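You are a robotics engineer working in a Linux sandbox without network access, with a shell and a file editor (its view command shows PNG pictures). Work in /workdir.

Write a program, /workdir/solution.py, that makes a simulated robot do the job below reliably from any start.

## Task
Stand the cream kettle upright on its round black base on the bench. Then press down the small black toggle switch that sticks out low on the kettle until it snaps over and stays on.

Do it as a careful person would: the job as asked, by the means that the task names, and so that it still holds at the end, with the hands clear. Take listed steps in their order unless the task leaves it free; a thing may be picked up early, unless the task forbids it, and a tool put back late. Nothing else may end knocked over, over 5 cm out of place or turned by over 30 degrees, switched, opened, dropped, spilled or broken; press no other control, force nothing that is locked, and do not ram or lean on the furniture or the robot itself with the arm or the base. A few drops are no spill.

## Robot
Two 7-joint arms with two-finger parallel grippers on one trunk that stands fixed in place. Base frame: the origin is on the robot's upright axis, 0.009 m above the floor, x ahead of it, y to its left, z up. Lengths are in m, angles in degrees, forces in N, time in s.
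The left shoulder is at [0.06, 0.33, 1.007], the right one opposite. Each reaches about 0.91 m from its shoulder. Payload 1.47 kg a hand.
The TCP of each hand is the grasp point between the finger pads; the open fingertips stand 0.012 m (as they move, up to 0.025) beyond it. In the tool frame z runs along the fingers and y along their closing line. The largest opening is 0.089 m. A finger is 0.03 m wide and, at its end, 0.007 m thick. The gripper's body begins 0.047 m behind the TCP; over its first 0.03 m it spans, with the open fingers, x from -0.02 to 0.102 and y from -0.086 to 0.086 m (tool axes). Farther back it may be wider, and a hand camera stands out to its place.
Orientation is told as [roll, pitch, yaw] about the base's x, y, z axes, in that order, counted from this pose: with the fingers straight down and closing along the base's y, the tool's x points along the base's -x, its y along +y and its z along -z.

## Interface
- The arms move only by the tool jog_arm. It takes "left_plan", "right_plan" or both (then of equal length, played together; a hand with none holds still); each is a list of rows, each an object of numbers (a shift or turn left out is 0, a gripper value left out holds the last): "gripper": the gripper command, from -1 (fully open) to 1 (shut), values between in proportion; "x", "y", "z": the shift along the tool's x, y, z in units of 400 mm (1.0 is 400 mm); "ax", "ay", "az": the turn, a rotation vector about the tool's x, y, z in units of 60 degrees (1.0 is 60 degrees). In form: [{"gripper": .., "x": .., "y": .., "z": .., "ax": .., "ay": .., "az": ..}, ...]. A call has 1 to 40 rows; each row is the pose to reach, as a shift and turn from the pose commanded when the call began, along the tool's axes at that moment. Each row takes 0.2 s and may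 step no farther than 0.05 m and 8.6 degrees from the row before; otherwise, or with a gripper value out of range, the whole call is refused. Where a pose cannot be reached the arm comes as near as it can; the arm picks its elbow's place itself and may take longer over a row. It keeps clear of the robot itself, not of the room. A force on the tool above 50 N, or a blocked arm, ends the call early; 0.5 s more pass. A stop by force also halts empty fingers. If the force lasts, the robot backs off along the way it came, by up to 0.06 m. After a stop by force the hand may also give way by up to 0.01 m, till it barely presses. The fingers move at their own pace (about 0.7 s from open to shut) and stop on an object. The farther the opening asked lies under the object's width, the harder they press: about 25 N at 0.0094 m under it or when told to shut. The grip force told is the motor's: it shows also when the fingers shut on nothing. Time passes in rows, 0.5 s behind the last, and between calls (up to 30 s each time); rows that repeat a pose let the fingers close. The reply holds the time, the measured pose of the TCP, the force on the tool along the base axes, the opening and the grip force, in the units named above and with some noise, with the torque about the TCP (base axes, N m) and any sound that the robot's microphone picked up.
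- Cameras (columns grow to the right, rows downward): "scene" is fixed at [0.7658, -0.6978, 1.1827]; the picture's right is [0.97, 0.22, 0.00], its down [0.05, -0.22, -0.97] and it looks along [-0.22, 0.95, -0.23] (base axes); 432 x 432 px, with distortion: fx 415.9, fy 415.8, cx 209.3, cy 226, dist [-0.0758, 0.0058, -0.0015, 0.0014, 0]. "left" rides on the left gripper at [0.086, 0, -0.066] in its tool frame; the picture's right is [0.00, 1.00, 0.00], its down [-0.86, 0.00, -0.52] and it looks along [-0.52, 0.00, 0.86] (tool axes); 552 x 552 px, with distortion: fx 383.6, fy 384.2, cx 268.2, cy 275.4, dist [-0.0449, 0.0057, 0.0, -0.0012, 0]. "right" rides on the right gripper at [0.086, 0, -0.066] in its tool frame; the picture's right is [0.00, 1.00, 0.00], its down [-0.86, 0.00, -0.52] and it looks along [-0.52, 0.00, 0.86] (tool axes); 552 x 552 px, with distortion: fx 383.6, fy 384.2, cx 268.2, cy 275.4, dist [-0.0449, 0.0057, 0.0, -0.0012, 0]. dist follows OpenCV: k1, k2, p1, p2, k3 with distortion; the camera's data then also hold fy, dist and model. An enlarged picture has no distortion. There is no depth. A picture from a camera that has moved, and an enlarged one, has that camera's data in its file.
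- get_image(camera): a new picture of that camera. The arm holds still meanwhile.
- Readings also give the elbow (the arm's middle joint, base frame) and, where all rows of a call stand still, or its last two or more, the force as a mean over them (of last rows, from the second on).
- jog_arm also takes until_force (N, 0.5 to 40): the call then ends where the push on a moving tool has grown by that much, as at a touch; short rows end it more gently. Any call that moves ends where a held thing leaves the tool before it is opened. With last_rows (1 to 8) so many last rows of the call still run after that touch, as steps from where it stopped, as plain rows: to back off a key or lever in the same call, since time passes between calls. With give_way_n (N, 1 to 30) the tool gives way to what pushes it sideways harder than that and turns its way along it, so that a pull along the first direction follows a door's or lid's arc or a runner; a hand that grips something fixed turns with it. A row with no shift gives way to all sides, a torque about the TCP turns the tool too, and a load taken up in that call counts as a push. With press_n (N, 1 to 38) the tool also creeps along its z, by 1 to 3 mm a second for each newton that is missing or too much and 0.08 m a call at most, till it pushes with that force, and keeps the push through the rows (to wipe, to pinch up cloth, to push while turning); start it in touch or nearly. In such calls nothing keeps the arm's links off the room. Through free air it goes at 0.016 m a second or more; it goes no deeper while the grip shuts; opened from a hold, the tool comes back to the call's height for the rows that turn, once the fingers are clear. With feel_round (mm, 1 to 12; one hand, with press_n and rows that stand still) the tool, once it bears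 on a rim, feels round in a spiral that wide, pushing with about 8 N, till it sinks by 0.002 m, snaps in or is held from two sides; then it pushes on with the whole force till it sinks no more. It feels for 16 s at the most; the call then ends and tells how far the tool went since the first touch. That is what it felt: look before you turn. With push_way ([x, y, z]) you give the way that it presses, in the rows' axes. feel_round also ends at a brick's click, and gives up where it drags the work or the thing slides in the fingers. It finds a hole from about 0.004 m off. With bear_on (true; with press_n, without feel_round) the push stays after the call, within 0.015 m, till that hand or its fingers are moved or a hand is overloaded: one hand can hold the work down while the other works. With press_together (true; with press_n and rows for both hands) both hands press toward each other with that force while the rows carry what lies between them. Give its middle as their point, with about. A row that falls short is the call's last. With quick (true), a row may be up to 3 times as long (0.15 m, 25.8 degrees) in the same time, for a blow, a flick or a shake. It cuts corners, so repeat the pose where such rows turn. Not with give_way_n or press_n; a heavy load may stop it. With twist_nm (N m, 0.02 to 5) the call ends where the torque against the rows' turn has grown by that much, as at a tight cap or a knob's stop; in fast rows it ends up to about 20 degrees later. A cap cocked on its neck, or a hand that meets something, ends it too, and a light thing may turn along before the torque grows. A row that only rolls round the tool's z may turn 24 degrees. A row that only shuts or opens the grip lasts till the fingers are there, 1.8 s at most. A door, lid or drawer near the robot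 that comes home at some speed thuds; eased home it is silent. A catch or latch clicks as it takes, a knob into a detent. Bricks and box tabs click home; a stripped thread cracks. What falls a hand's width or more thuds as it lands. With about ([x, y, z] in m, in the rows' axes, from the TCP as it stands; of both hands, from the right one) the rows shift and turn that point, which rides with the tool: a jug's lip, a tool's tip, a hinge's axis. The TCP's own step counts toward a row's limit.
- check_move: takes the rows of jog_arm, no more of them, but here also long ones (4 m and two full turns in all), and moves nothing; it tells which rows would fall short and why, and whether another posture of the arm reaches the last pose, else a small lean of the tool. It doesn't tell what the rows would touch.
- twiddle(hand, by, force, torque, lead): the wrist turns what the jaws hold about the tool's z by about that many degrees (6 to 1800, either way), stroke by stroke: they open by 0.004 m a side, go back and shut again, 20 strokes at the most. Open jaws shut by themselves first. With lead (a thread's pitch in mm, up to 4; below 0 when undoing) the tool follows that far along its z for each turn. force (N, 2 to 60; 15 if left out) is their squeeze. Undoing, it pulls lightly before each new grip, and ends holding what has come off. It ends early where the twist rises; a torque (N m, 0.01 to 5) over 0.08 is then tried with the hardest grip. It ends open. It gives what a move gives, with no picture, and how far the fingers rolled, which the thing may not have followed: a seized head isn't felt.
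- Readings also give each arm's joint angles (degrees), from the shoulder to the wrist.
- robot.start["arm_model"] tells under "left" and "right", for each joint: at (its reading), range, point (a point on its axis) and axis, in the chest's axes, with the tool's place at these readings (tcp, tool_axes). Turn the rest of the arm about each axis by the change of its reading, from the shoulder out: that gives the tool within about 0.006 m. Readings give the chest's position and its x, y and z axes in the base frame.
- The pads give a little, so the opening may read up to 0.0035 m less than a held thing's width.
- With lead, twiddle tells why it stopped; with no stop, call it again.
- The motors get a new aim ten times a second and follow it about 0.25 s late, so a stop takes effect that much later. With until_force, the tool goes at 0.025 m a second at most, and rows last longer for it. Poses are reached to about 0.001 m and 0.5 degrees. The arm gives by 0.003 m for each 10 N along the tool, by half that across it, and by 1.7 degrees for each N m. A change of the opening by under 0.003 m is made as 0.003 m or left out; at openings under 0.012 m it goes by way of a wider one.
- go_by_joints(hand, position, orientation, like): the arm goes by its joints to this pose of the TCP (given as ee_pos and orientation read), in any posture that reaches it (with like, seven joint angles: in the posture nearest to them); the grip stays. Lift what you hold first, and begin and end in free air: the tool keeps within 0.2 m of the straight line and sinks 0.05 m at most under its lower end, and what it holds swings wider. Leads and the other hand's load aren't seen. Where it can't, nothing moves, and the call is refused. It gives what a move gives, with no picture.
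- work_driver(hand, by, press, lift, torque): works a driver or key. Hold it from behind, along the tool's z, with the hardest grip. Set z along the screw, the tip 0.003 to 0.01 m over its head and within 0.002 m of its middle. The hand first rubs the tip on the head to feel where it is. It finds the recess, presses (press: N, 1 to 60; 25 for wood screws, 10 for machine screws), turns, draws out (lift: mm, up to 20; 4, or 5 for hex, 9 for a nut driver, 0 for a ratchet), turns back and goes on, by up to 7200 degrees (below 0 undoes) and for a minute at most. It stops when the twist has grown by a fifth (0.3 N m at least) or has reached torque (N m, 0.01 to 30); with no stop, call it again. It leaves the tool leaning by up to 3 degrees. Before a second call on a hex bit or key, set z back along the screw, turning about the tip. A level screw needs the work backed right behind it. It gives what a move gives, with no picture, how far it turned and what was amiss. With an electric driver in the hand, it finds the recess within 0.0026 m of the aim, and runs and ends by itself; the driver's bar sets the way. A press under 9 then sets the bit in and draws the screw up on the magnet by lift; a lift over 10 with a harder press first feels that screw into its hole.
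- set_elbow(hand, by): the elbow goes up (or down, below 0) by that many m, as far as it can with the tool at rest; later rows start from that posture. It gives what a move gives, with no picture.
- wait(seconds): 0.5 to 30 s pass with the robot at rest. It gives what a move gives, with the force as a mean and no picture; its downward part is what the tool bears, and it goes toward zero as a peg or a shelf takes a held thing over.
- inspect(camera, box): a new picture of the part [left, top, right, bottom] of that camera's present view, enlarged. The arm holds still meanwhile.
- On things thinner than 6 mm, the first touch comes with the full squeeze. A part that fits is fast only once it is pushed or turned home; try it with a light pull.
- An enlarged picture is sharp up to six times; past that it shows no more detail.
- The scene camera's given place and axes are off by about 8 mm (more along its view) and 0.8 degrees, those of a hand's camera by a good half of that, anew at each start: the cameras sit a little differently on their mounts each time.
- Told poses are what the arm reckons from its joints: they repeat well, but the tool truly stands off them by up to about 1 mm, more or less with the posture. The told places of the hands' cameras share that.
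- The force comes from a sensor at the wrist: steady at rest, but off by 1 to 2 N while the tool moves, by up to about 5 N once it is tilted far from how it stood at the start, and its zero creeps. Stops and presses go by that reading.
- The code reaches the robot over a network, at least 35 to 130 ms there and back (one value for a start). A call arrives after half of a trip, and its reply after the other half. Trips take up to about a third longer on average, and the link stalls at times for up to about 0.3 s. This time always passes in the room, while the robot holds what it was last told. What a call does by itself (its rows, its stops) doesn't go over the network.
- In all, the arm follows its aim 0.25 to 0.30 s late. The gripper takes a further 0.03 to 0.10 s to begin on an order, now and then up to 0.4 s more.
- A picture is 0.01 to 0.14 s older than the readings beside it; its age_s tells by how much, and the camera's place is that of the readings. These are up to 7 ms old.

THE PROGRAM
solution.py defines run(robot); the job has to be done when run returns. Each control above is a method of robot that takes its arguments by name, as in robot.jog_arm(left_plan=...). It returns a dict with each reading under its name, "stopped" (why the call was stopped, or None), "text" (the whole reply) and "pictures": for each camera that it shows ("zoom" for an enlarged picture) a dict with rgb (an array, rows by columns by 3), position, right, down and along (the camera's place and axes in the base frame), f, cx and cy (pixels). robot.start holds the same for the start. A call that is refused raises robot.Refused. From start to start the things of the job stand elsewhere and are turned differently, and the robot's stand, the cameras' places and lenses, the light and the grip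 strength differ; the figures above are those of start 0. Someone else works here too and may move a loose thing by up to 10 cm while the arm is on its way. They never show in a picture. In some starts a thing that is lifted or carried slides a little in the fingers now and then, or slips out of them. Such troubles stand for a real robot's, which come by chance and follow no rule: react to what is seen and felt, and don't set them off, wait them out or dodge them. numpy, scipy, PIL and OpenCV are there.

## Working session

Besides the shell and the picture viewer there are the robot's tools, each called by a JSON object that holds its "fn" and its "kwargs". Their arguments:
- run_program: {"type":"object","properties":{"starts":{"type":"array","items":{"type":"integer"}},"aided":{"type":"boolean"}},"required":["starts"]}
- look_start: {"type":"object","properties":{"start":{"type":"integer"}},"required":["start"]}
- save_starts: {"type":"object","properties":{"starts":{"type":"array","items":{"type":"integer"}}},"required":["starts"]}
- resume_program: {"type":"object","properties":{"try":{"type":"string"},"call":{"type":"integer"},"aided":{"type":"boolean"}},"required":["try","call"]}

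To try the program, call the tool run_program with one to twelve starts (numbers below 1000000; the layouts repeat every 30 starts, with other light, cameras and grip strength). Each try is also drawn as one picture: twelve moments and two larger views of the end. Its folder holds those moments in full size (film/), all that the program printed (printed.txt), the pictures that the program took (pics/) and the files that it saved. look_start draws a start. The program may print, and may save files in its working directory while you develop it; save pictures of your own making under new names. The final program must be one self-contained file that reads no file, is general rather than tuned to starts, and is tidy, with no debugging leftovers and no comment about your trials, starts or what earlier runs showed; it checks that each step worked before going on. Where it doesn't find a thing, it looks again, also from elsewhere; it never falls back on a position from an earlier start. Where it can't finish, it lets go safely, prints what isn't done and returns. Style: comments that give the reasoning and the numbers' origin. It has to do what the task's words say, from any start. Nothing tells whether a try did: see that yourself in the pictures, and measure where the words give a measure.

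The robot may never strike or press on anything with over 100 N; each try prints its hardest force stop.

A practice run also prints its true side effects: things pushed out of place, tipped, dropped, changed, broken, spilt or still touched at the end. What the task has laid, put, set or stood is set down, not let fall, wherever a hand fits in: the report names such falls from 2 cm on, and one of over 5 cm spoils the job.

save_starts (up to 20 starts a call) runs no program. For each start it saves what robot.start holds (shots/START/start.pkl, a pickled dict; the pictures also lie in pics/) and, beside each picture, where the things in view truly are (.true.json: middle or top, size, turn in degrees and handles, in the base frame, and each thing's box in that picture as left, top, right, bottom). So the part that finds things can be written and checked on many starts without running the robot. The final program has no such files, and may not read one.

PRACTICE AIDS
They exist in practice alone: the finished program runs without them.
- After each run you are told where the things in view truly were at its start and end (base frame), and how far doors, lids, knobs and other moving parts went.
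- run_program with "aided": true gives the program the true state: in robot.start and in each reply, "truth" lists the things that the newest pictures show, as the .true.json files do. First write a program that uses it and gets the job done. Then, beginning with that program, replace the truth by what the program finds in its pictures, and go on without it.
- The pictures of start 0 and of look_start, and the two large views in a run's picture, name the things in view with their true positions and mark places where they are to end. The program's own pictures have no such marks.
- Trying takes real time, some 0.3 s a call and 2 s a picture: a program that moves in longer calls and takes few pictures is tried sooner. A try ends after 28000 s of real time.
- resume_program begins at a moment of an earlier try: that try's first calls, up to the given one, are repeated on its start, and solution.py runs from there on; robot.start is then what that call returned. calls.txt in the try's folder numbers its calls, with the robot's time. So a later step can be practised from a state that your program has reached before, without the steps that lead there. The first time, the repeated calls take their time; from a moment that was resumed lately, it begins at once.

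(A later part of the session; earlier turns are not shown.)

View /workdir/dev/m1.png

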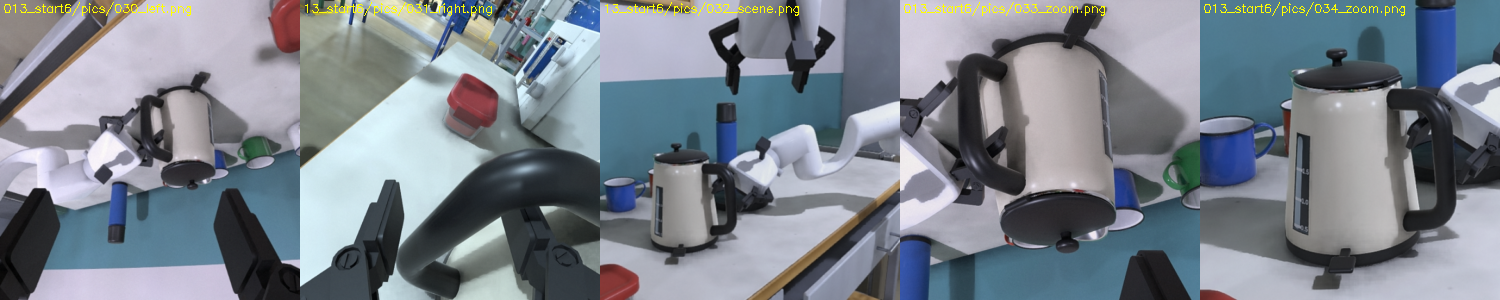

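```bash
cd /workdir && ls && wc -l src/*.py && cat src/a_head.py src/b_arm.py
```

```text
__pycache__
dev
pics
runs
shots
solution.py
src
start0
  158 src/a_head.py
  190 src/b_arm.py
  456 src/c_vision.py
  301 src/d_plan.py
  273 src/e_job.py
 1378 total
"""Stand the kettle on its base, then press its switch down.

The kettle weighs about 14 N and a hand squeezes with about 25 N, so a plain
pinch on the handle lets it swing.  The hand therefore comes in from the side,
puts one finger through the handle and grips its upright askew: the fingers'
edges then bear far enough apart to hold the kettle level.

That grip needs the handle to lie across the arm, so a small planner picks the
hand, the side and the turn in which the kettle is set down, with a stop on the
bench or a slide over it where one carry can't do the job.  Kettle and base are
found by fitting their black outlines to the pictures of all three cameras; the
same fit works out how each camera really sits on its mount.

Lengths are in m, forces in N and angles in degrees, unless a comment says otherwise.
"""
from collections import namedtuple
from functools import cache

import cv2
import numpy as np
from scipy.interpolate import CubicSpline
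from scipy.ndimage import map_coordinates, maximum_filter
from scipy.spatial.distance import cdist
from scipy.spatial.transform import Rotation

HANDS = ("left", "right")
CAMERAS = HANDS + ("scene",)
UP = np.array([0.0, 0.0, 1.0])

# Shape of the kettle, measured from calibrated pictures.  Its frame has the origin
# in the middle of the foot, z up and x toward the handle.
FOOT_RADIUS = 0.078
BAND_TOP = 0.0145                           # the black band round the foot ends here
TOP_RADIUS, BODY_TOP = 0.0605, 0.193        # the cream body is a cone up to here
LID_MIDDLE, LID_AXES = np.array([0, 0, 0.1978]), np.array([0.0584, 0.0584, 0.0067])
KNOB_MIDDLE, KNOB_AXES = np.array([-0.0128, 0, 0.2211]), np.array([0.0114, 0.0114, 0.0038])
KETTLE_HEIGHT, KETTLE_SPAN = 0.225, 0.138   # top of the knob; outside of the handle
KETTLE_WEIGHT, BALANCE_POINT = 14.0, np.array([0.014, 0.0, 0.0])    # from the wrist's force and torque
TUBE_RADIUS = 0.0112
HANDLE_LINE = CubicSpline(                  # middle line of the handle, from the top down
    [0, 0.028, 0.052, 0.073, 0.115, 0.152, 0.174, 0.194, 0.217],
    [[0.0614, 0, 0.1743], [0.0966, 0, 0.1775], [0.1122, 0, 0.1704], [0.1194, 0, 0.1597],
     [0.1236, 0, 0.1129], [0.1257, 0, 0.0699], [0.1216, 0, 0.0551], [0.1088, 0, 0.0438],
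     [0.0774, 0, 0.0356]], bc_type="natural")
GAUGE_BEARINGS, GAUGE_HEIGHTS = (-112.3, -92.0), (0.0311, 0.1425)   # the dark water gauge
SWITCH_BEARING = -60.0                      # from the handle
SWITCH_PIVOT = (0.072, 0.022)               # radius and height
SWITCH_TRAVEL = 14.0                        # from off to on
PADDLE_RADII, PADDLE_HALF_WIDTH = (0.099, 0.1255), 0.0124
PADDLE_OUTLINE = (0.0184, 0.0218)           # heights of the outline of its rounded edges
PADDLE_TOP = 0.0255

# The base is a dish whose floor is as wide as the kettle's foot.
BASE_RADIUS, BASE_OUTLINE_TOP = 0.0895, 0.0206
BASE_RIM, BASE_FLOOR = 0.023, 0.0166

# Ahead of the robot at the usual height of a work bench.  It only centres the first search.
WORK_PLACE = np.array([0.75, 0.0, 0.85])


class Trouble(Exception):
    """A step did not work, but the job may go on after a new look."""


class GiveUp(Exception):
    """The job can't be finished."""


# ---------------------------------------------------------------- geometry

def unit(v):
    return v / (np.linalg.norm(v, axis=-1, keepdims=True) + 1e-12)


def heading(degrees):
    """Level unit vectors at these bearings."""
    a = np.radians(degrees)
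    return np.stack([np.cos(a), np.sin(a), np.zeros_like(a)], axis=-1)


def bearing(v):
    return np.degrees(np.arctan2(v[..., 1], v[..., 0]))


def level_norm(v):
    return np.hypot(v[..., 0], v[..., 1])


def wrap(degrees):
    return (degrees + 180.0) % 360.0 - 180.0


def turn(axis, degrees):
    return Rotation.from_rotvec(np.multiply.outer(degrees, axis), degrees=True).as_matrix()


def body_radius(height):
    return FOOT_RADIUS + (TOP_RADIUS - FOOT_RADIUS) * (height - BAND_TOP) / (BODY_TOP - BAND_TOP)


class Pose(namedtuple("Pose", "p R")):
    """A place and axes (as columns)."""

    def __matmul__(self, other):
        return Pose(self.p + self.R @ other.p, self.R @ other.R)

    def inverse(self):
        return Pose(-self.R.T @ self.p, self.R.T)

    def apply(self, points):
        return points @ self.R.T + self.p

    def shifted(self, by):
        return Pose(self.p + by, self.R)

    def backed(self, by):
        """This tool pose, drawn back along its fingers."""
        return self.shifted(-by * self.R[:, 2])

    def turn_to(self, other):
        """Rotation vector to the other pose, in this one's axes."""
        return Rotation.from_matrix(self.R.T @ other.R).as_rotvec(degrees=True)

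    def toward(self, other, share):
        part = Rotation.from_rotvec(share * self.turn_to(other), degrees=True).as_matrix()
        return Pose(self.p + share * (other.p - self.p), self.R @ part)

    @property
    def yaw(self):
        return float(bearing(self.R[:, 0]))

    @property
    def tilt(self):
        return float(np.degrees(np.arccos(min(1.0, self.R[2, 2]))))


def upright(place, yaw):
    return Pose(np.array(place, float), turn(UP, yaw))


def tool_axes(course, dip, roll=0.0):
    """Fingers along this bearing and dipped by so much; at roll 0 the camera is on top."""
    down, ahead = np.sin(np.radians(dip)), np.cos(np.radians(dip))
    z = ahead * heading(course) - down * UP
    x = down * heading(course) + ahead * UP
    return np.column_stack([x, np.cross(z, x), z]) @ turn(UP, roll)


def fill_in(poses, step, swing):
    """The way through these poses in steps of at most this length and turn, without the first."""
    way = []
    for a, b in zip(poses, poses[1:]):
        count = max(np.linalg.norm(b.p - a.p) / step, np.linalg.norm(a.turn_to(b)) / swing)
        count = max(1, int(np.ceil(count - 1e-6)))
        way += [a.toward(b, (i + 1) / count) for i in range(count)]
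    return way


# ---------------------------------------------------------------- the arms

FINGERS_DOWN = np.diag([-1.0, 1.0, -1.0])   # the tool's axes at orientation [0, 0, 0]
FULL_OPENING = 0.089
OTHER_POSTURE = 20.0                        # postures differ if a joint differs by this much
MOST_ROWS = 40                              # in one call
FINGERTIP = 0.025                           # shut fingers end this far beyond the TCP

# Balls that cover the hand, as x, y, z in the tool frame and radius: the gripper's
# body, the wrist behind it and the camera.  Sizes are from the robot's description.
HAND_BALLS = np.array([[0, 0, -0.085, 0.05], [0, 0, -0.135, 0.052], [0, 0, -0.19, 0.05],
                       [0, 0, -0.245, 0.055], [0.088, 0, -0.07, 0.028], [0.055, 0, -0.1, 0.025]])
# The same for one finger and its links, with y counted from the pad.
FINGER_BALLS = np.array([[x, y, z, r] for x in (-0.008, 0.008) for y, z, r in
                         [(0.004, 0.016, 0.011), (0.006, 0.002, 0.012), (0.011, -0.014, 0.015),
                          (0.022, -0.032, 0.02), (0.03, -0.055, 0.02)]])
# Radii of the balls along upper arm and forearm, which thins toward the wrist.
LINK_RADII = np.array([0.065, 0.065, 0.065, 0.065, 0.065, 0.06, 0.055, 0.05, 0.047])
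# Weights of upper arm, elbow, forearm and hand as usual for an arm of this size, and the torques in
# N m at which the shoulder's lift and the upper arm's twist give way.  The kettle is nearly a full
# payload, so it takes them there well inside the arm's reach.
ARM_WEIGHTS, STRENGTHS = np.array([18.0, 16.0, 30.0, 26.0]), np.array([50.0, 30.0])


def finger_balls(opening):
    finger = FINGER_BALLS + [0, opening / 2, 0, 0]
    return np.vstack([finger, finger * [1, -1, 1, 1]])


class Chain:
    """Kinematics of one arm, for many postures at once.  Joint angles are in radians."""

    def __init__(self, start, hand):
        model = start["arm_model"][hand]
        chest = Pose(np.array(start["chest position"]), np.array(start["chest axes"]).T)
        self.rest = np.radians(model["at"])
        self.low, self.high = np.radians(model["range"]).T
        self.points = chest.apply(np.array(model["point"]))
        self.axes = unit(np.array(model["axis"]) @ chest.R.T)
        axes = Rotation.from_matrix(chest.R @ np.array(model["tool_axes"]).T).as_matrix()
        self.tool = Pose(chest.apply(np.array(model["tcp"])), axes)
        self.shoulder, elbow, wrist = self.points[[1, 3, 5]]
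        self.stretch = np.linalg.norm(elbow - self.shoulder) + np.linalg.norm(wrist - elbow)
        offset = self.tool.inverse().apply(wrist)
        self.wrist_back, self.wrist_aside = -offset[2], np.hypot(offset[0], offset[1])

    def forward(self, q):
        """TCP, tool axes, and each joint's point and axis."""
        R, shift = np.tile(np.eye(3), (len(q), 1, 1)), np.zeros((len(q), 3))
        points, axes = [], []
        for point, axis, angle in zip(self.points, self.axes, (q - self.rest).T):
            points.append(R @ point + shift)
            axes.append(R @ axis)
            cross = np.cross(np.eye(3), axis)
            R = R @ (np.eye(3) + np.multiply.outer(np.sin(angle), cross)
                     + np.multiply.outer(1 - np.cos(angle), cross @ cross))
            shift = points[-1] - R @ point
        return R @ self.tool.p + shift, R @ self.tool.R, np.stack(points, 1), np.stack(axes, 1)

    def solve(self, q, pose, rounds):
        """Least joint motion toward a pose, which is also how the robot jogs.  Tells which got there."""
        for _ in range(rounds):
            tcp, R, points, axes = self.forward(q)
            twist = Rotation.from_matrix(pose.R @ R.transpose(0, 2, 1)).as_rotvec()
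            error = np.hstack([pose.p - tcp, 0.3 * twist])      # a radian counts as 0.3 m
            J = np.concatenate([np.cross(axes, tcp[:, None] - points), 0.3 * axes], axis=2)
            pull = np.linalg.solve(J.transpose(0, 2, 1) @ J + 1e-4 * np.eye(6), error[..., None])
            move = (J @ pull)[..., 0]
            move /= np.maximum(1.0, np.abs(move).max(axis=1, keepdims=True) / 0.5)
            q = np.clip(q + move, self.low, self.high)
        return q, np.linalg.norm(error, axis=1) < 0.001

    def joint_room(self, q):
        """Degrees to the nearest end of a joint's range."""
        return np.degrees(np.minimum(q - self.low, self.high - q).min(axis=-1))

    def moment(self, elbow, wrist, tcp, along, kettle):
        """Gravity's moment about the shoulder, with the kettle hanging from the hand at this place."""
        places = [0.56 * self.shoulder + 0.44 * elbow, elbow, 0.4 * elbow + 0.6 * wrist, tcp - 0.165 * along, kettle]
        return sum(weight * np.cross(UP, place - self.shoulder)
                   for weight, place in zip([*ARM_WEIGHTS, KETTLE_WEIGHT], places))

    def spare_torque(self, q, kettle):
        """N m that the hardest pressed joint has left while it holds the kettle at this place."""
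        tcp, R, points, axes = self.forward(q)
        moment = self.moment(points[:, 3], points[:, 5], tcp, R[:, :, 2], kettle)
        return (STRENGTHS - np.abs(np.sum(moment[:, None] * axes[:, 1:3], axis=2))).min(axis=1)

    def spare_reach(self, tcp, along, kettle=None):
        """About how much farther out the arm could hold the tool, and with it a kettle at this place."""
        span = tcp - self.wrist_back * along - self.shoulder
        span = span - self.wrist_aside * unit(span - along * np.sum(span * along, axis=-1, keepdims=True))
        spare = self.stretch - np.linalg.norm(span, axis=-1)
        if kettle is None:
            return spare
        # The upper arm is 0.46 of the whole.  With the elbow out, both joints share the load almost fully.
        moment = self.moment(self.shoulder + 0.46 * span, self.shoulder + span, tcp, along, kettle)
        spare_moment = 0.92 * np.linalg.norm(STRENGTHS) - level_norm(moment)
        return np.minimum(spare, spare_moment / (ARM_WEIGHTS.sum() + KETTLE_WEIGHT))

    def balls(self, q, opening=FULL_OPENING):
        """Middles and radii of balls that cover the arm: links first, then the hand, then the fingers."""
        tcp, R, points, _ = self.forward(q)
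        shoulder, elbow, wrist = points[:, 1], points[:, 3], points[:, 5]
        links = [shoulder + s * (elbow - shoulder) for s in (0.0, 0.33, 0.67)]
        links += [elbow + s * (wrist - elbow) for s in np.linspace(0, 1, 6)]
        hand = np.vstack([HAND_BALLS, finger_balls(opening)])
        middles = np.concatenate([np.stack(links, 1), tcp[:, None] + hand[:, :3] @ R.transpose(0, 2, 1)], 1)
        return middles, np.concatenate([LINK_RADII, hand[:, 3]])


class Arm:
    """One arm: its latest readings and its moves, by poses in the base frame."""

    def __init__(self, robot, hand, readings):
        self.robot, self.hand, self.readings = robot, hand, readings
        self.chain = Chain(robot.start, hand)
        self.side = 1.0 if hand == "left" else -1.0
        self.aim = self.pose                # rows count from the pose last commanded
        self.missed = []                    # postures that the robot did not take when asked

    def read(self, name):
        return np.array(self.readings[f"{self.hand}_{name}"], float)

    @property
    def pose(self):
        R = Rotation.from_euler("xyz", self.read("orientation"), degrees=True).as_matrix()
        return Pose(self.read("ee_pos"), R @ FINGERS_DOWN)

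    @property
    def joints(self):
        return np.radians(self.read("joint angles"))

    def balls(self):
        middles, radii = self.chain.balls(self.joints[None], float(self.read("width")))
        return middles[0], radii

    def feel(self):
        """The force on the tool at rest."""
        self.readings.update(self.robot.wait(seconds=0.5))
        return self.read("contact_force")

    def plan(self, way, opening=None):
        """The robot's rows for these poses, which count in units of 0.4 m and 60 degrees."""
        rows = []
        for pose in way:
            values = np.r_[self.aim.R.T @ (pose.p - self.aim.p) / 0.4, self.aim.turn_to(pose) / 60]
            rows.append(dict(zip(("x", "y", "z", "ax", "ay", "az"), values.tolist())))
            if opening is not None:
                rows[-1]["gripper"] = 1 - 2 * opening / FULL_OPENING
        return {f"{self.hand}_plan": rows}

    def reaches(self, way):
        """Ask the robot whether it can follow this way."""
        some = way[::-(len(way) // MOST_ROWS + 1)][::-1]
        return "fall short" not in self.robot.check_move(**self.plan(some))["text"]

    def play(self, way, opening=None, **options):
        """One row for each pose.  True if the arm got to the last one."""
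        for first in range(0, len(way), MOST_ROWS):
            part = way[first:first + MOST_ROWS]
            self.readings.update(self.robot.jog_arm(**self.plan(part, opening), **options))
            self.aim = self.pose if self.readings["stopped"] else part[-1]
            # A full load bends the arm by about 5 mm and 2 degrees; more means it fell short.
            if (self.readings["stopped"] or np.linalg.norm(self.pose.p - self.aim.p) > 0.012
                    or np.linalg.norm(self.pose.turn_to(self.aim)) > 5):
                return False
        return True

    def move(self, *poses, step=0.03, swing=6.0, **options):
        return self.play(fill_in([self.aim, *poses], step, swing), **options)

    def set_fingers(self, opening):
        self.play([self.aim] * 4, opening)

    def swing_to(self, pose, posture):
        """Go by the joints, through free air.  False if the robot finds no such way."""
        orientation = Rotation.from_matrix(pose.R @ FINGERS_DOWN).as_euler("xyz", degrees=True)
        try:
            self.readings.update(self.robot.go_by_joints(
                hand=self.hand, position=pose.p.tolist(), orientation=orientation.tolist(),
                like=np.degrees(posture).tolist()))
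            self.aim = self.pose
        except self.robot.Refused:
            pass
        if np.degrees(np.abs(self.joints - posture)).max() > OTHER_POSTURE:
            self.missed.append(posture)
        return np.linalg.norm(self.aim.p - pose.p) < 0.01 and np.linalg.norm(self.aim.turn_to(pose)) < 5
```

```bash
cd /workdir && cat src/c_vision.py
```

```text
# ---------------------------------------------------------------- seeing

class View:
    """One picture, with the balls that cover the robot's arms in it."""

    def __init__(self, picture, camera, arms):
        self.camera = CAMERAS.index(camera)
        axes = np.column_stack([picture[name] for name in ("right", "down", "along")])
        self.told = self.pose = Pose(np.array(picture["position"]), Rotation.from_matrix(axes).as_matrix())
        self.focal = np.array([picture["f"], picture.get("fy", picture["f"])])
        self.middle = np.array([picture["cx"], picture["cy"]])
        self.lens = picture.get("dist", np.zeros(5))
        rgb = cv2.GaussianBlur(np.asarray(picture["rgb"], np.float32), (0, 0), 0.7)
        self.size = np.array(rgb.shape[1::-1])
        # The light differs, so all levels are shares of the picture's white, which is the bench.
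        rgb /= max(np.percentile(rgb.mean(axis=2), 95), 1.0)
        self.rgb, self.grey = rgb, rgb.mean(axis=2)
        self.dark = np.clip((0.55 - rgb.max(axis=2)) / 0.2, 0, 1)
        self.pale = np.clip((rgb.min(axis=2) - 0.3) / 0.15, 0, 1)
        middles, radii = (np.concatenate(part) for part in zip(*(arm.balls() for arm in arms)))
        # A hand camera sits among the balls of its own hand, which don't hide anything from it.
        keep = self.told.inverse().apply(middles)[:, 2] > radii + 0.005
        self.middles, self.radii = middles[keep], radii[keep]

    def mount(self, error):
        """Correct the told camera pose by a shift and a turn (radians) in its own axes."""
        self.pose = self.told @ Pose(error[:3], Rotation.from_rotvec(error[3:]).as_matrix())

    def project(self, points):
        """Pixels and depths."""
        local = (points - self.pose.p) @ self.pose.R
        depth = np.maximum(local[..., 2], 1e-3)
        x, y = np.clip(local[..., 0] / depth, -2, 2), np.clip(local[..., 1] / depth, -2, 2)
        k1, k2, p1, p2, k3 = self.lens
        r2 = x * x + y * y
        gain = 1 + r2 * (k1 + r2 * (k2 + r2 * k3))
        bent = np.stack([x * gain + 2 * p1 * x * y + p2 * (r2 + 2 * x * x),
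                         y * gain + p1 * (r2 + 2 * y * y) + 2 * p2 * x * y], axis=-1)
        return bent * self.focal + self.middle, depth

    def in_frame(self, pixels, depth):
        return (depth > 0.04) & np.all((pixels > 4) & (pixels < self.size - 5), axis=-1)

    def box_round(self, point, radius):
        """The box for an enlarged picture of this ball; None if it is out of view or large already."""
        pixel, depth = self.project(point)
        half = radius * self.focal[0] / depth
        if not self.in_frame(pixel, depth) or half > self.size.min() / 3:
            return None
        pixel = np.clip(pixel, half, self.size - 1 - half)
        return np.r_[pixel - half, pixel + half].astype(int).tolist()

    def bare(self):
        """Which pixels have the colour of the bench, which fills the brightest part of the picture."""
        rgb = cv2.GaussianBlur(self.rgb, (0, 0), 1.3)
        rgb /= np.median(rgb[self.grey >= np.percentile(self.grey, 80)], axis=0)
        # Shadows take away up to half of the light, but tint it by less than an eighth.
        return (rgb.mean(axis=2) > 0.45) & (np.ptp(rgb, axis=2) < 0.125 * rgb.mean(axis=2))

    def robot_depth(self):
        """For each pixel, the depth of the robot's part in it."""
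        image = np.full(self.grey.shape, np.inf, np.float32)
        pixels, depths = self.project(self.middles)
        for i in np.argsort(-depths):
            radius = self.radii[i] * self.focal[0] / depths[i]
            cv2.circle(image, tuple(pixels[i].astype(int).tolist()), int(radius), float(depths[i]), -1)
        return image

    def shares(self, image, points, robot_depth, shown=True):
        """Mean of an image over the points of the last axis that show, and their share of all."""
        pixels, depth = self.project(points)
        column, row = np.moveaxis(np.clip(np.rint(pixels), 0, self.size - 1).astype(int), -1, 0)
        shown = shown & self.in_frame(pixels, depth) & (depth < robot_depth[row, column])
        return (image[row, column] * shown).sum(-1) / np.maximum(shown.sum(-1), 1), shown.mean(-1)


def behind_balls(points, eye, middles, radii):
    rays, spans = unit(points - eye), middles - eye
    along = rays @ spans.T
    miss2 = np.sum(spans * spans, axis=1) - along ** 2
    nearer = along < np.linalg.norm(points - eye, axis=1)[:, None] - radii / 2
    return np.any((miss2 < radii ** 2) & (along > 0) & nearer, axis=1)


def behind_body(points, eye):
    """Which points the kettle's body hides; all in the kettle's frame."""
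    way = points[..., None, :] + np.linspace(0.005, 0.35, 48)[:, None] * unit(eye - points)[..., None, :]
    height = way[..., 2]
    inside = (level_norm(way) < body_radius(height) - 0.001) & (height > 0) & (height < LID_MIDDLE[2])
    return inside.any(axis=-1)


def paddle_point(radius, aside, height, angle):
    """A point of the switch in the kettle's frame, with the switch turned down by this angle."""
    pivot = np.array([SWITCH_PIVOT[0], 0.0, SWITCH_PIVOT[1]])
    points = np.stack(np.broadcast_arrays(radius, aside, height), axis=-1)
    return ((points - pivot) @ turn([0, 1, 0], angle).T + pivot) @ turn(UP, SWITCH_BEARING).T


# Points on an edge between black and light, the edge's direction, and the way to its light side.
Edges = namedtuple("Edges", "points along outward part")
# The parts: foot and lid, which are round; handle and gauge, which tell the turn; the switch; the base.
ROUND, TELLTALE, PADDLE, BASE = range(4)


def join_edges(pieces):
    return Edges(*(np.concatenate(column) for column in zip(*pieces)))


def pick_edges(edges, keep):
    return Edges(*(column[keep] for column in edges))


def edge_piece(points, along, outward, part, keep=True):
    points, along, outward = np.broadcast_arrays(points, along, outward)
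    edges = Edges(points, unit(along), unit(outward), np.full(len(points), part))
    return pick_edges(edges, np.broadcast_to(keep, len(points)))


def dome_edges(middle, axes, eye, count):
    """The upper half of an ellipsoid's outline."""
    sight = (eye - middle) / axes
    distance = np.linalg.norm(sight)
    side = unit(np.cross(sight, UP))
    top = np.cross(side, sight / distance)
    angle = np.linspace(0, np.pi, count)[:, None]
    outward = np.cos(angle) * side + np.sin(angle) * top
    along = np.cos(angle) * top - np.sin(angle) * side
    points = middle + axes * (sight / distance ** 2 + np.sqrt(1 - distance ** -2) * outward)
    return edge_piece(points, axes * along, axes * outward, ROUND, points[:, 0] > -0.04)    # not by the spout


def kettle_edges(eye, switch, over_base):
    """The outlines of the kettle's black parts as seen from the eye; all in the kettle's frame."""
    def faces(points, least):
        return np.sum(unit(eye - points) * heading(bearing(points)), axis=1) > least

    ring = heading(np.arange(0, 360, 4.0))
    foot = FOOT_RADIUS * ring
    pieces = [edge_piece(foot + BAND_TOP * UP, np.cross(UP, ring), UP, ROUND, faces(foot, 0.1)),
              dome_edges(LID_MIDDLE, LID_AXES, eye, 25), dome_edges(KNOB_MIDDLE, KNOB_AXES, eye, 7)]
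    if not over_base:                       # there the foot is black on black
        pieces.append(edge_piece(foot - 0.0006 * ring, np.cross(UP, ring), -UP, ROUND, faces(foot, 0.1)))

    places = np.linspace(0.006, 0.211, 50)
    line, along = HANDLE_LINE(places), unit(HANDLE_LINE(places, 1))
    across = np.cross(along, unit(eye - line))
    for outward in (unit(across), -unit(across)):
        pieces.append(edge_piece(line + TUBE_RADIUS * outward, along, outward, TELLTALE,
                                 np.linalg.norm(across, axis=1) > 0.6))     # not where seen end on

    heights = np.linspace(GAUGE_HEIGHTS[0] + 0.009, GAUGE_HEIGHTS[1] - 0.009, 10)[:, None]
    for angle, sign in zip(GAUGE_BEARINGS, (-1, 1)):
        points = body_radius(heights) * heading(angle) + heights * UP
        pieces.append(edge_piece(points, points[-1] - points[0], sign * heading(angle + 90), TELLTALE,
                                 faces(points, 0.35)))

    (near, far), half = PADDLE_RADII, PADDLE_HALF_WIDTH
    corners = np.array([[near, -half], [far, -half], [far, half], [near, half]])
    for a, b in zip(corners, corners[1:]):
        ends = paddle_point(*np.array([a, b]).T, PADDLE_OUTLINE[0], switch)
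        outward = unit(np.cross(ends[1] - ends[0], UP))
        lower = (eye - ends[0]) @ outward > 0
        flat = a + np.linspace(0.2, 0.8, 6)[:, None] * (b - a)
        points = paddle_point(*flat.T, PADDLE_OUTLINE[0 if lower else 1], switch)
        pieces.append(edge_piece(points, ends[1] - ends[0], outward + (-UP if lower else UP), PADDLE))
    return join_edges(pieces)


def base_edges(base, eye):
    """The base's outline: its lower edge toward the eye and its upper edge beyond."""
    ring = heading(np.arange(0, 360, 3.0))
    points = base + BASE_RADIUS * ring
    front = (np.sum((eye - points) * ring, axis=1) > 0)[:, None]
    return edge_piece(points + np.where(front, 0, BASE_OUTLINE_TOP) * UP, np.cross(UP, ring),
                      ring + np.where(front, -UP, UP), BASE)


def match_edges(view, edges, reach):
    """Look across each edge, this many m either way, for a step from black to light.

    Gives the distance to the step in pixels (nan for none), how that distance changes as the
    point moves, the pixels to a metre, and whether the background is light enough to tell.
    """
    pixels, depth = view.project(edges.points)
    slopes = np.stack([view.project(edges.points + 1e-4 * axis)[0] - pixels for axis in np.eye(3)], 2) / 1e-4
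    along = np.einsum("nij,nj->ni", slopes, edges.along)
    normal = unit(np.stack([along[:, 1], -along[:, 0]], axis=1))
    gradient = np.einsum("ni,nij->nj", normal, slopes)
    sign = np.sign(np.sum(gradient * edges.outward, axis=1))[:, None]
    normal, gradient = sign * normal, sign * gradient
    scale = view.focal[0] / depth
    span = max(2.0, reach * np.median(scale))

    steps = np.arange(-np.ceil(span) - 2, np.ceil(span) + 2.1, 0.5)
    probes = pixels[:, None] + steps[:, None] * normal[:, None]
    profile = map_coordinates(view.grey, [probes[..., 1], probes[..., 0]], order=1, mode="nearest")
    rise, inner, outer, steps = profile[:, 6:-2] - profile[:, 2:-6], profile[:, :-8], profile[:, 8:], steps[4:-4]
    peak = (rise >= np.roll(rise, 1, 1)) & (rise >= np.roll(rise, -1, 1)) & (rise > 0.06)
    peak[:, [0, -1]] = False
    score = rise * (peak & (inner < 0.7 * outer) & (inner < 0.6)) * np.exp(-0.5 * (steps / span) ** 2)
    index, best = np.arange(len(pixels)), np.clip(score.argmax(axis=1), 1, len(steps) - 2)
    before, at, after = (rise[index, best + k] for k in (-1, 0, 1))
    offset = steps[best] + 0.25 * (before - after) / np.minimum(before - 2 * at + after, -1e-6)
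    found = score[index, best] > 0
    return np.where(found, offset, np.nan), gradient, scale, found | (outer[:, len(steps) // 2] > 0.4)


class Estimate:
    """Where the things are and how the cameras sit, with the covariance of it all.

    Shifts are in m and turns in radians.  The kettle has a place, a lean about x and y, and a yaw.
    """
    BASE, KETTLE, SWITCH, SIZE = slice(18, 21), slice(21, 27), 27, 28

    def __init__(self):
        self.x = np.zeros(self.SIZE)
        self.x[self.BASE] = self.x[self.KETTLE][:3] = WORK_PLACE
        # The mounts' errors are those in the robot's description, largest along the view.
        hand, scene = [0.0025, 0.0025, 0.006] + [0.006] * 3, [0.005, 0.005, 0.01] + [0.009] * 3
        self.cov = np.diag(np.square(2 * hand + scene + [1.0, 1.0, 0.02] + [1.0] * 7))
        self.hits, self.tested = np.zeros((2, len(CAMERAS), 4))      # edges, by camera and part

    def copy(self):
        other = Estimate()
        other.x, other.cov = self.x.copy(), self.cov.copy()
        return other

    @property
    def base(self):
        """Middle of the base's underside."""
        return self.x[self.BASE].copy()

    @property
    def bench(self):
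        return self.base[2]

    @property
    def kettle(self):
        place, lean, yaw = np.split(self.x[self.KETTLE].copy(), [3, 5])
        return Pose(place, Rotation.from_rotvec([*lean, 0]).as_matrix() @ turn(UP, np.degrees(yaw[0])))

    @property
    def switch(self):
        return np.degrees(self.x[self.SWITCH])

    def shows_switch(self, angle):
        """Whether the switch is clearly nearer to this end of its travel than to the other."""
        spread = np.degrees(np.sqrt(self.cov[self.SWITCH, self.SWITCH]))
        return abs(self.switch - angle) + 3 * spread < SWITCH_TRAVEL / 2

    def forget(self, first, values, spreads):
        """Start anew on these unknowns, with these guesses."""
        index = np.arange(first, first + len(values))
        self.cov[index, :] = self.cov[:, index] = 0
        self.x[index], self.cov[index, index] = values, np.square(spreads)

    def guess_kettle(self, pose):
        """Start anew on the kettle and its switch."""
        slant = np.cross(UP, pose.R[:, 2])
        yaw = bearing(Rotation.from_rotvec(-slant).apply(pose.R[:, 0]))
        self.forget(self.KETTLE.start, [*pose.p, *slant[:2], *np.radians([yaw, SWITCH_TRAVEL / 2])],
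                    [0.03, 0.03, 0.01, 0.03, 0.03, 0.3, np.radians(SWITCH_TRAVEL)])

    def guess_base(self, place):
        self.forget(self.BASE.start, place[:2], [0.03, 0.03])

    def stand_level(self, height):
        """Take in that the kettle stands level, this high over the bench."""
        H = np.zeros((3, self.SIZE))
        H[0, [23, 20]], H[1, 24], H[2, 25] = (1, -1), 1, 1
        gain = self.cov @ H.T @ np.linalg.inv(H @ self.cov @ H.T + np.diag(np.square([0.0004, 0.002, 0.002])))
        self.x = self.x + gain @ ([height, 0, 0] - H @ self.x)
        self.cov = self.cov - gain @ H @ self.cov

    def mount(self, views):
        for view in views:
            view.mount(self.x[6 * view.camera:6 * view.camera + 6])

    def edges(self, view, with_kettle, with_base):
        """The edges that this view should show."""
        kettle, pieces = self.kettle, []
        eye = kettle.inverse().apply(view.pose.p)
        if with_kettle:
            over_base = with_base and level_norm(kettle.p - self.base) < BASE_RADIUS + FOOT_RADIUS
            own = kettle_edges(eye, self.switch, over_base)
            pieces.append(Edges(kettle.apply(own.points), own.along @ kettle.R.T, own.outward @ kettle.R.T, own.part))
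        if with_base:
            pieces.append(base_edges(self.base, view.pose.p))
        edges = join_edges(pieces)
        edges = pick_edges(edges, view.in_frame(*view.project(edges.points)))
        hidden = behind_balls(edges.points, view.pose.p, view.middles, view.radii)
        if with_kettle:
            hidden |= behind_body(kettle.inverse().apply(edges.points), eye)
        return pick_edges(edges, ~hidden)

    def fit(self, views, with_kettle=True, with_base=True):
        """Pull the outlines onto the pictures' edges, first from far and then ever more closely."""
        # Each picture also has errors of its own: the arm stands off its told pose by up to
        # 1 mm, and blur or glare moves all edges to one side by a fraction of a pixel.
        own_spread = np.array([0.0005] * 3 + [0.001] * 3 + [0.3])
        count = self.SIZE + 7 * len(views)
        prior = np.diag(np.r_[np.zeros(self.SIZE), np.tile(own_spread ** -2, len(views))])
        prior[:self.SIZE, :self.SIZE] = np.linalg.inv(self.cov)
        start = np.r_[self.x, np.zeros(count - self.SIZE)]
        state = start.copy()
        for reach in (0.02, 0.016, 0.012, 0.008, 0.005, 0.003, 0.002, 0.002):
            normal, pull = prior.copy(), prior @ (start - state)
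            self.hits[:] = self.tested[:] = 0
            kettle = self.kettle
            for i, view in enumerate(views):
                mount, own = 6 * view.camera, self.SIZE + 7 * i
                view.mount(state[mount:mount + 6] + state[own:own + 6])
                edges = self.edges(view, with_kettle, with_base)
                if len(edges.points) < 8:
                    continue
                offset, gradient, scale, testable = match_edges(view, edges, reach)
                offset = offset - state[own + 6]
                self.tested[view.camera] += np.bincount(edges.part, testable, 4)
                self.hits[view.camera] += np.bincount(edges.part, np.abs(offset) < np.maximum(1.0, 0.0012 * scale), 4)

                J = np.zeros((len(offset), count))
                on_base = (edges.part == BASE)[:, None]
                J[:, self.BASE] = gradient * on_base
                J[:, self.KETTLE] = np.hstack([gradient, np.cross(edges.points - kettle.p, gradient)]) * ~on_base
                lever = edges.points - kettle.apply(paddle_point(SWITCH_PIVOT[0], 0, SWITCH_PIVOT[1], 0))
                hinge = kettle.R @ heading(SWITCH_BEARING + 90)
                J[:, self.SWITCH] = np.cross(lever, gradient) @ hinge * (edges.part == PADDLE)
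                J[:, mount:mount + 6] = J[:, own:own + 6] = -np.hstack(
                    [gradient @ view.pose.R, np.cross(edges.points - view.pose.p, gradient) @ view.pose.R])
                J[:, own + 6] = 1

                # Edges are good to about 0.3 pixels and the model to 0.3 mm.  Neighbours err alike,
                # so four count as one, and those far off count little.
                spread = np.hypot(0.3, max(0.0003, (reach - 0.002) / 3) * scale)
                offset = np.nan_to_num(offset, nan=1e6)
                weight = (offset < 1e5) / (spread ** 2 + offset ** 2 / 2) / 4
                normal += J.T @ (weight[:, None] * J)
                pull += J.T @ (weight * offset)
            state += np.linalg.solve(normal, pull)
            self.x = state[:self.SIZE].copy()
        self.cov = np.linalg.inv(normal)[:self.SIZE, :self.SIZE]
        return self

    def support(self, *parts):
        """Share of these parts' edges that the last fit found; a handful of edges proves little."""
        hits, tested = self.hits[:, parts].sum(axis=1), self.tested[:, parts].sum(axis=1)
        # Other things may hide a part from the fixed camera; then the hands' pictures have to prove more.
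        return max(hits.sum() / (tested.sum() + 8), hits[:-1].sum() / (tested[:-1].sum() + 24))

    # Right fits find nine tenths of their edges, wrong ones less than half.
    def shows_kettle(self):
        return min(self.support(ROUND), self.support(TELLTALE, PADDLE)) > 0.6

    def shows_base(self):
        return self.support(BASE) > 0.6


def best_cells(score_of, bench, count):
    """The best few separate places on the bench within the arms' reach, on a 1 cm grid."""
    x, y = np.meshgrid(np.arange(0.1, 1.15, 0.01), np.arange(-1.1, 1.1, 0.01), indexing="ij")
    cells = np.stack([x, y, np.full_like(x, bench)], axis=-1)
    score = score_of(cells.reshape(-1, 1, 3)).reshape(x.shape)
    peaks = np.flatnonzero((score == maximum_filter(score, size=7)) & (score > 0))
    return cells.reshape(-1, 3)[peaks[np.argsort(-score.flat[peaks])[:count]]]


def kettle_guesses(views, height):
    """Likely poses of the kettle: a pale body between a black lid and a black foot, then its handle."""
    depths = [view.robot_depth() for view in views]

    def place_score(cells):
        total = 0.0
        for view, depth in zip(views, depths):
            front = heading(bearing(view.pose.p - cells) + np.linspace(-55, 55, 5))
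            body = np.concatenate([cells + body_radius(h) * front + h * UP for h in (0.04, 0.1, 0.165)], 1)
            lid = cells + 0.035 * heading(np.arange(0, 360, 60.0)) + (LID_MIDDLE[2] + LID_AXES[2]) * UP
            # The band is thin, so it may lie a few pixels off.
            near_dark = cv2.dilate(view.dark, np.ones((9, 9), np.uint8))
            parts = [view.shares(view.pale, body, depth), view.shares(view.dark, lid, depth),
                     view.shares(near_dark, cells + FOOT_RADIUS * front + BAND_TOP / 2 * UP, depth)]
            total = total + sum(shown * np.log(np.clip(mean, 0.05, 0.8) / 0.4) for mean, shown in parts)
        return total

    yaws = np.arange(0, 360, 5.0)
    marks = np.vstack([HANDLE_LINE(np.linspace(0.015, 0.2, 16)),
                       paddle_point(np.array([0.105, 0.112, 0.119]), 0, SWITCH_PIVOT[1], 0),
                       [body_radius(h) * heading(GAUGE_BEARINGS[1] - 5) + h * UP for h in (0.05, 0.09, 0.13)]])
    marks = marks @ turn(UP, yaws).transpose(0, 2, 1)
    for place in best_cells(place_score, height, 4):
        score = 0.0
        for view, depth in zip(views, depths):
            near_dark = cv2.dilate(view.dark, np.ones((5, 5), np.uint8))
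            mean, shown = view.shares(near_dark, place + marks, depth, ~behind_body(marks, view.pose.p - place))
            score = score + shown * (mean - 0.4)
        peaks = np.flatnonzero(score == maximum_filter(score, size=7, mode="wrap"))
        for i in peaks[np.argsort(-score[peaks])[:3]]:
            yield upright(place, yaws[i])


def base_guesses(views, bench, kettle):
    """Likely places of the base: a black disc with a light ring round it."""
    ring = heading(np.arange(0, 360, 30.0))

    def score(cells):
        total = 0.0
        for view in views:
            depth = view.robot_depth()
            clear = ~behind_body(kettle.inverse().apply(cells + BASE_FLOOR * UP), kettle.inverse().apply(view.pose.p))
            parts = [view.shares(view.dark, cells + (BASE_RADIUS - 0.015) * ring + BASE_FLOOR * UP, depth, clear),
                     view.shares(1 - view.dark, cells + (BASE_RADIUS + 0.025) * ring + BASE_FLOOR * UP, depth, clear)]
            total = total + sum(shown * np.log(np.clip(mean, 0.05, 1) / 0.55) for mean, shown in parts)
        return total

    return best_cells(score, bench, 4)


def locate(known, views, expected):
    """Fit kettle and base to these views, or None.

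    Either thing may have been moved since the last look, so its last place (expected for the
    kettle) is only the first guess, and the whole bench is searched where that doesn't fit.
    """
    def attempt(kettle, base):
        estimate = known.copy()
        estimate.guess_kettle(kettle)
        estimate.guess_base(known.base if base is None else base)
        return estimate.fit(views, with_base=base is not None)

    def kettle_candidates():
        if expected is not None:
            yield expected
        for rise in (0.0, BASE_FLOOR, -0.015):
            known.mount(views)
            yield from list(kettle_guesses(views, known.bench + rise))

    def base_candidates(kettle):
        known.mount(views)
        yield from base_guesses(views, known.bench, kettle)
        yield kettle.p

    for guess in kettle_candidates():
        estimate = attempt(guess, None if expected is None else known.base)
        if not estimate.shows_kettle():
            continue
        if estimate.shows_base():
            return estimate
        kettle = estimate.kettle
        for base in base_candidates(kettle):
            estimate = attempt(kettle, base)
            if estimate.shows_kettle() and estimate.shows_base():
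                return estimate
        return None
    return None
```

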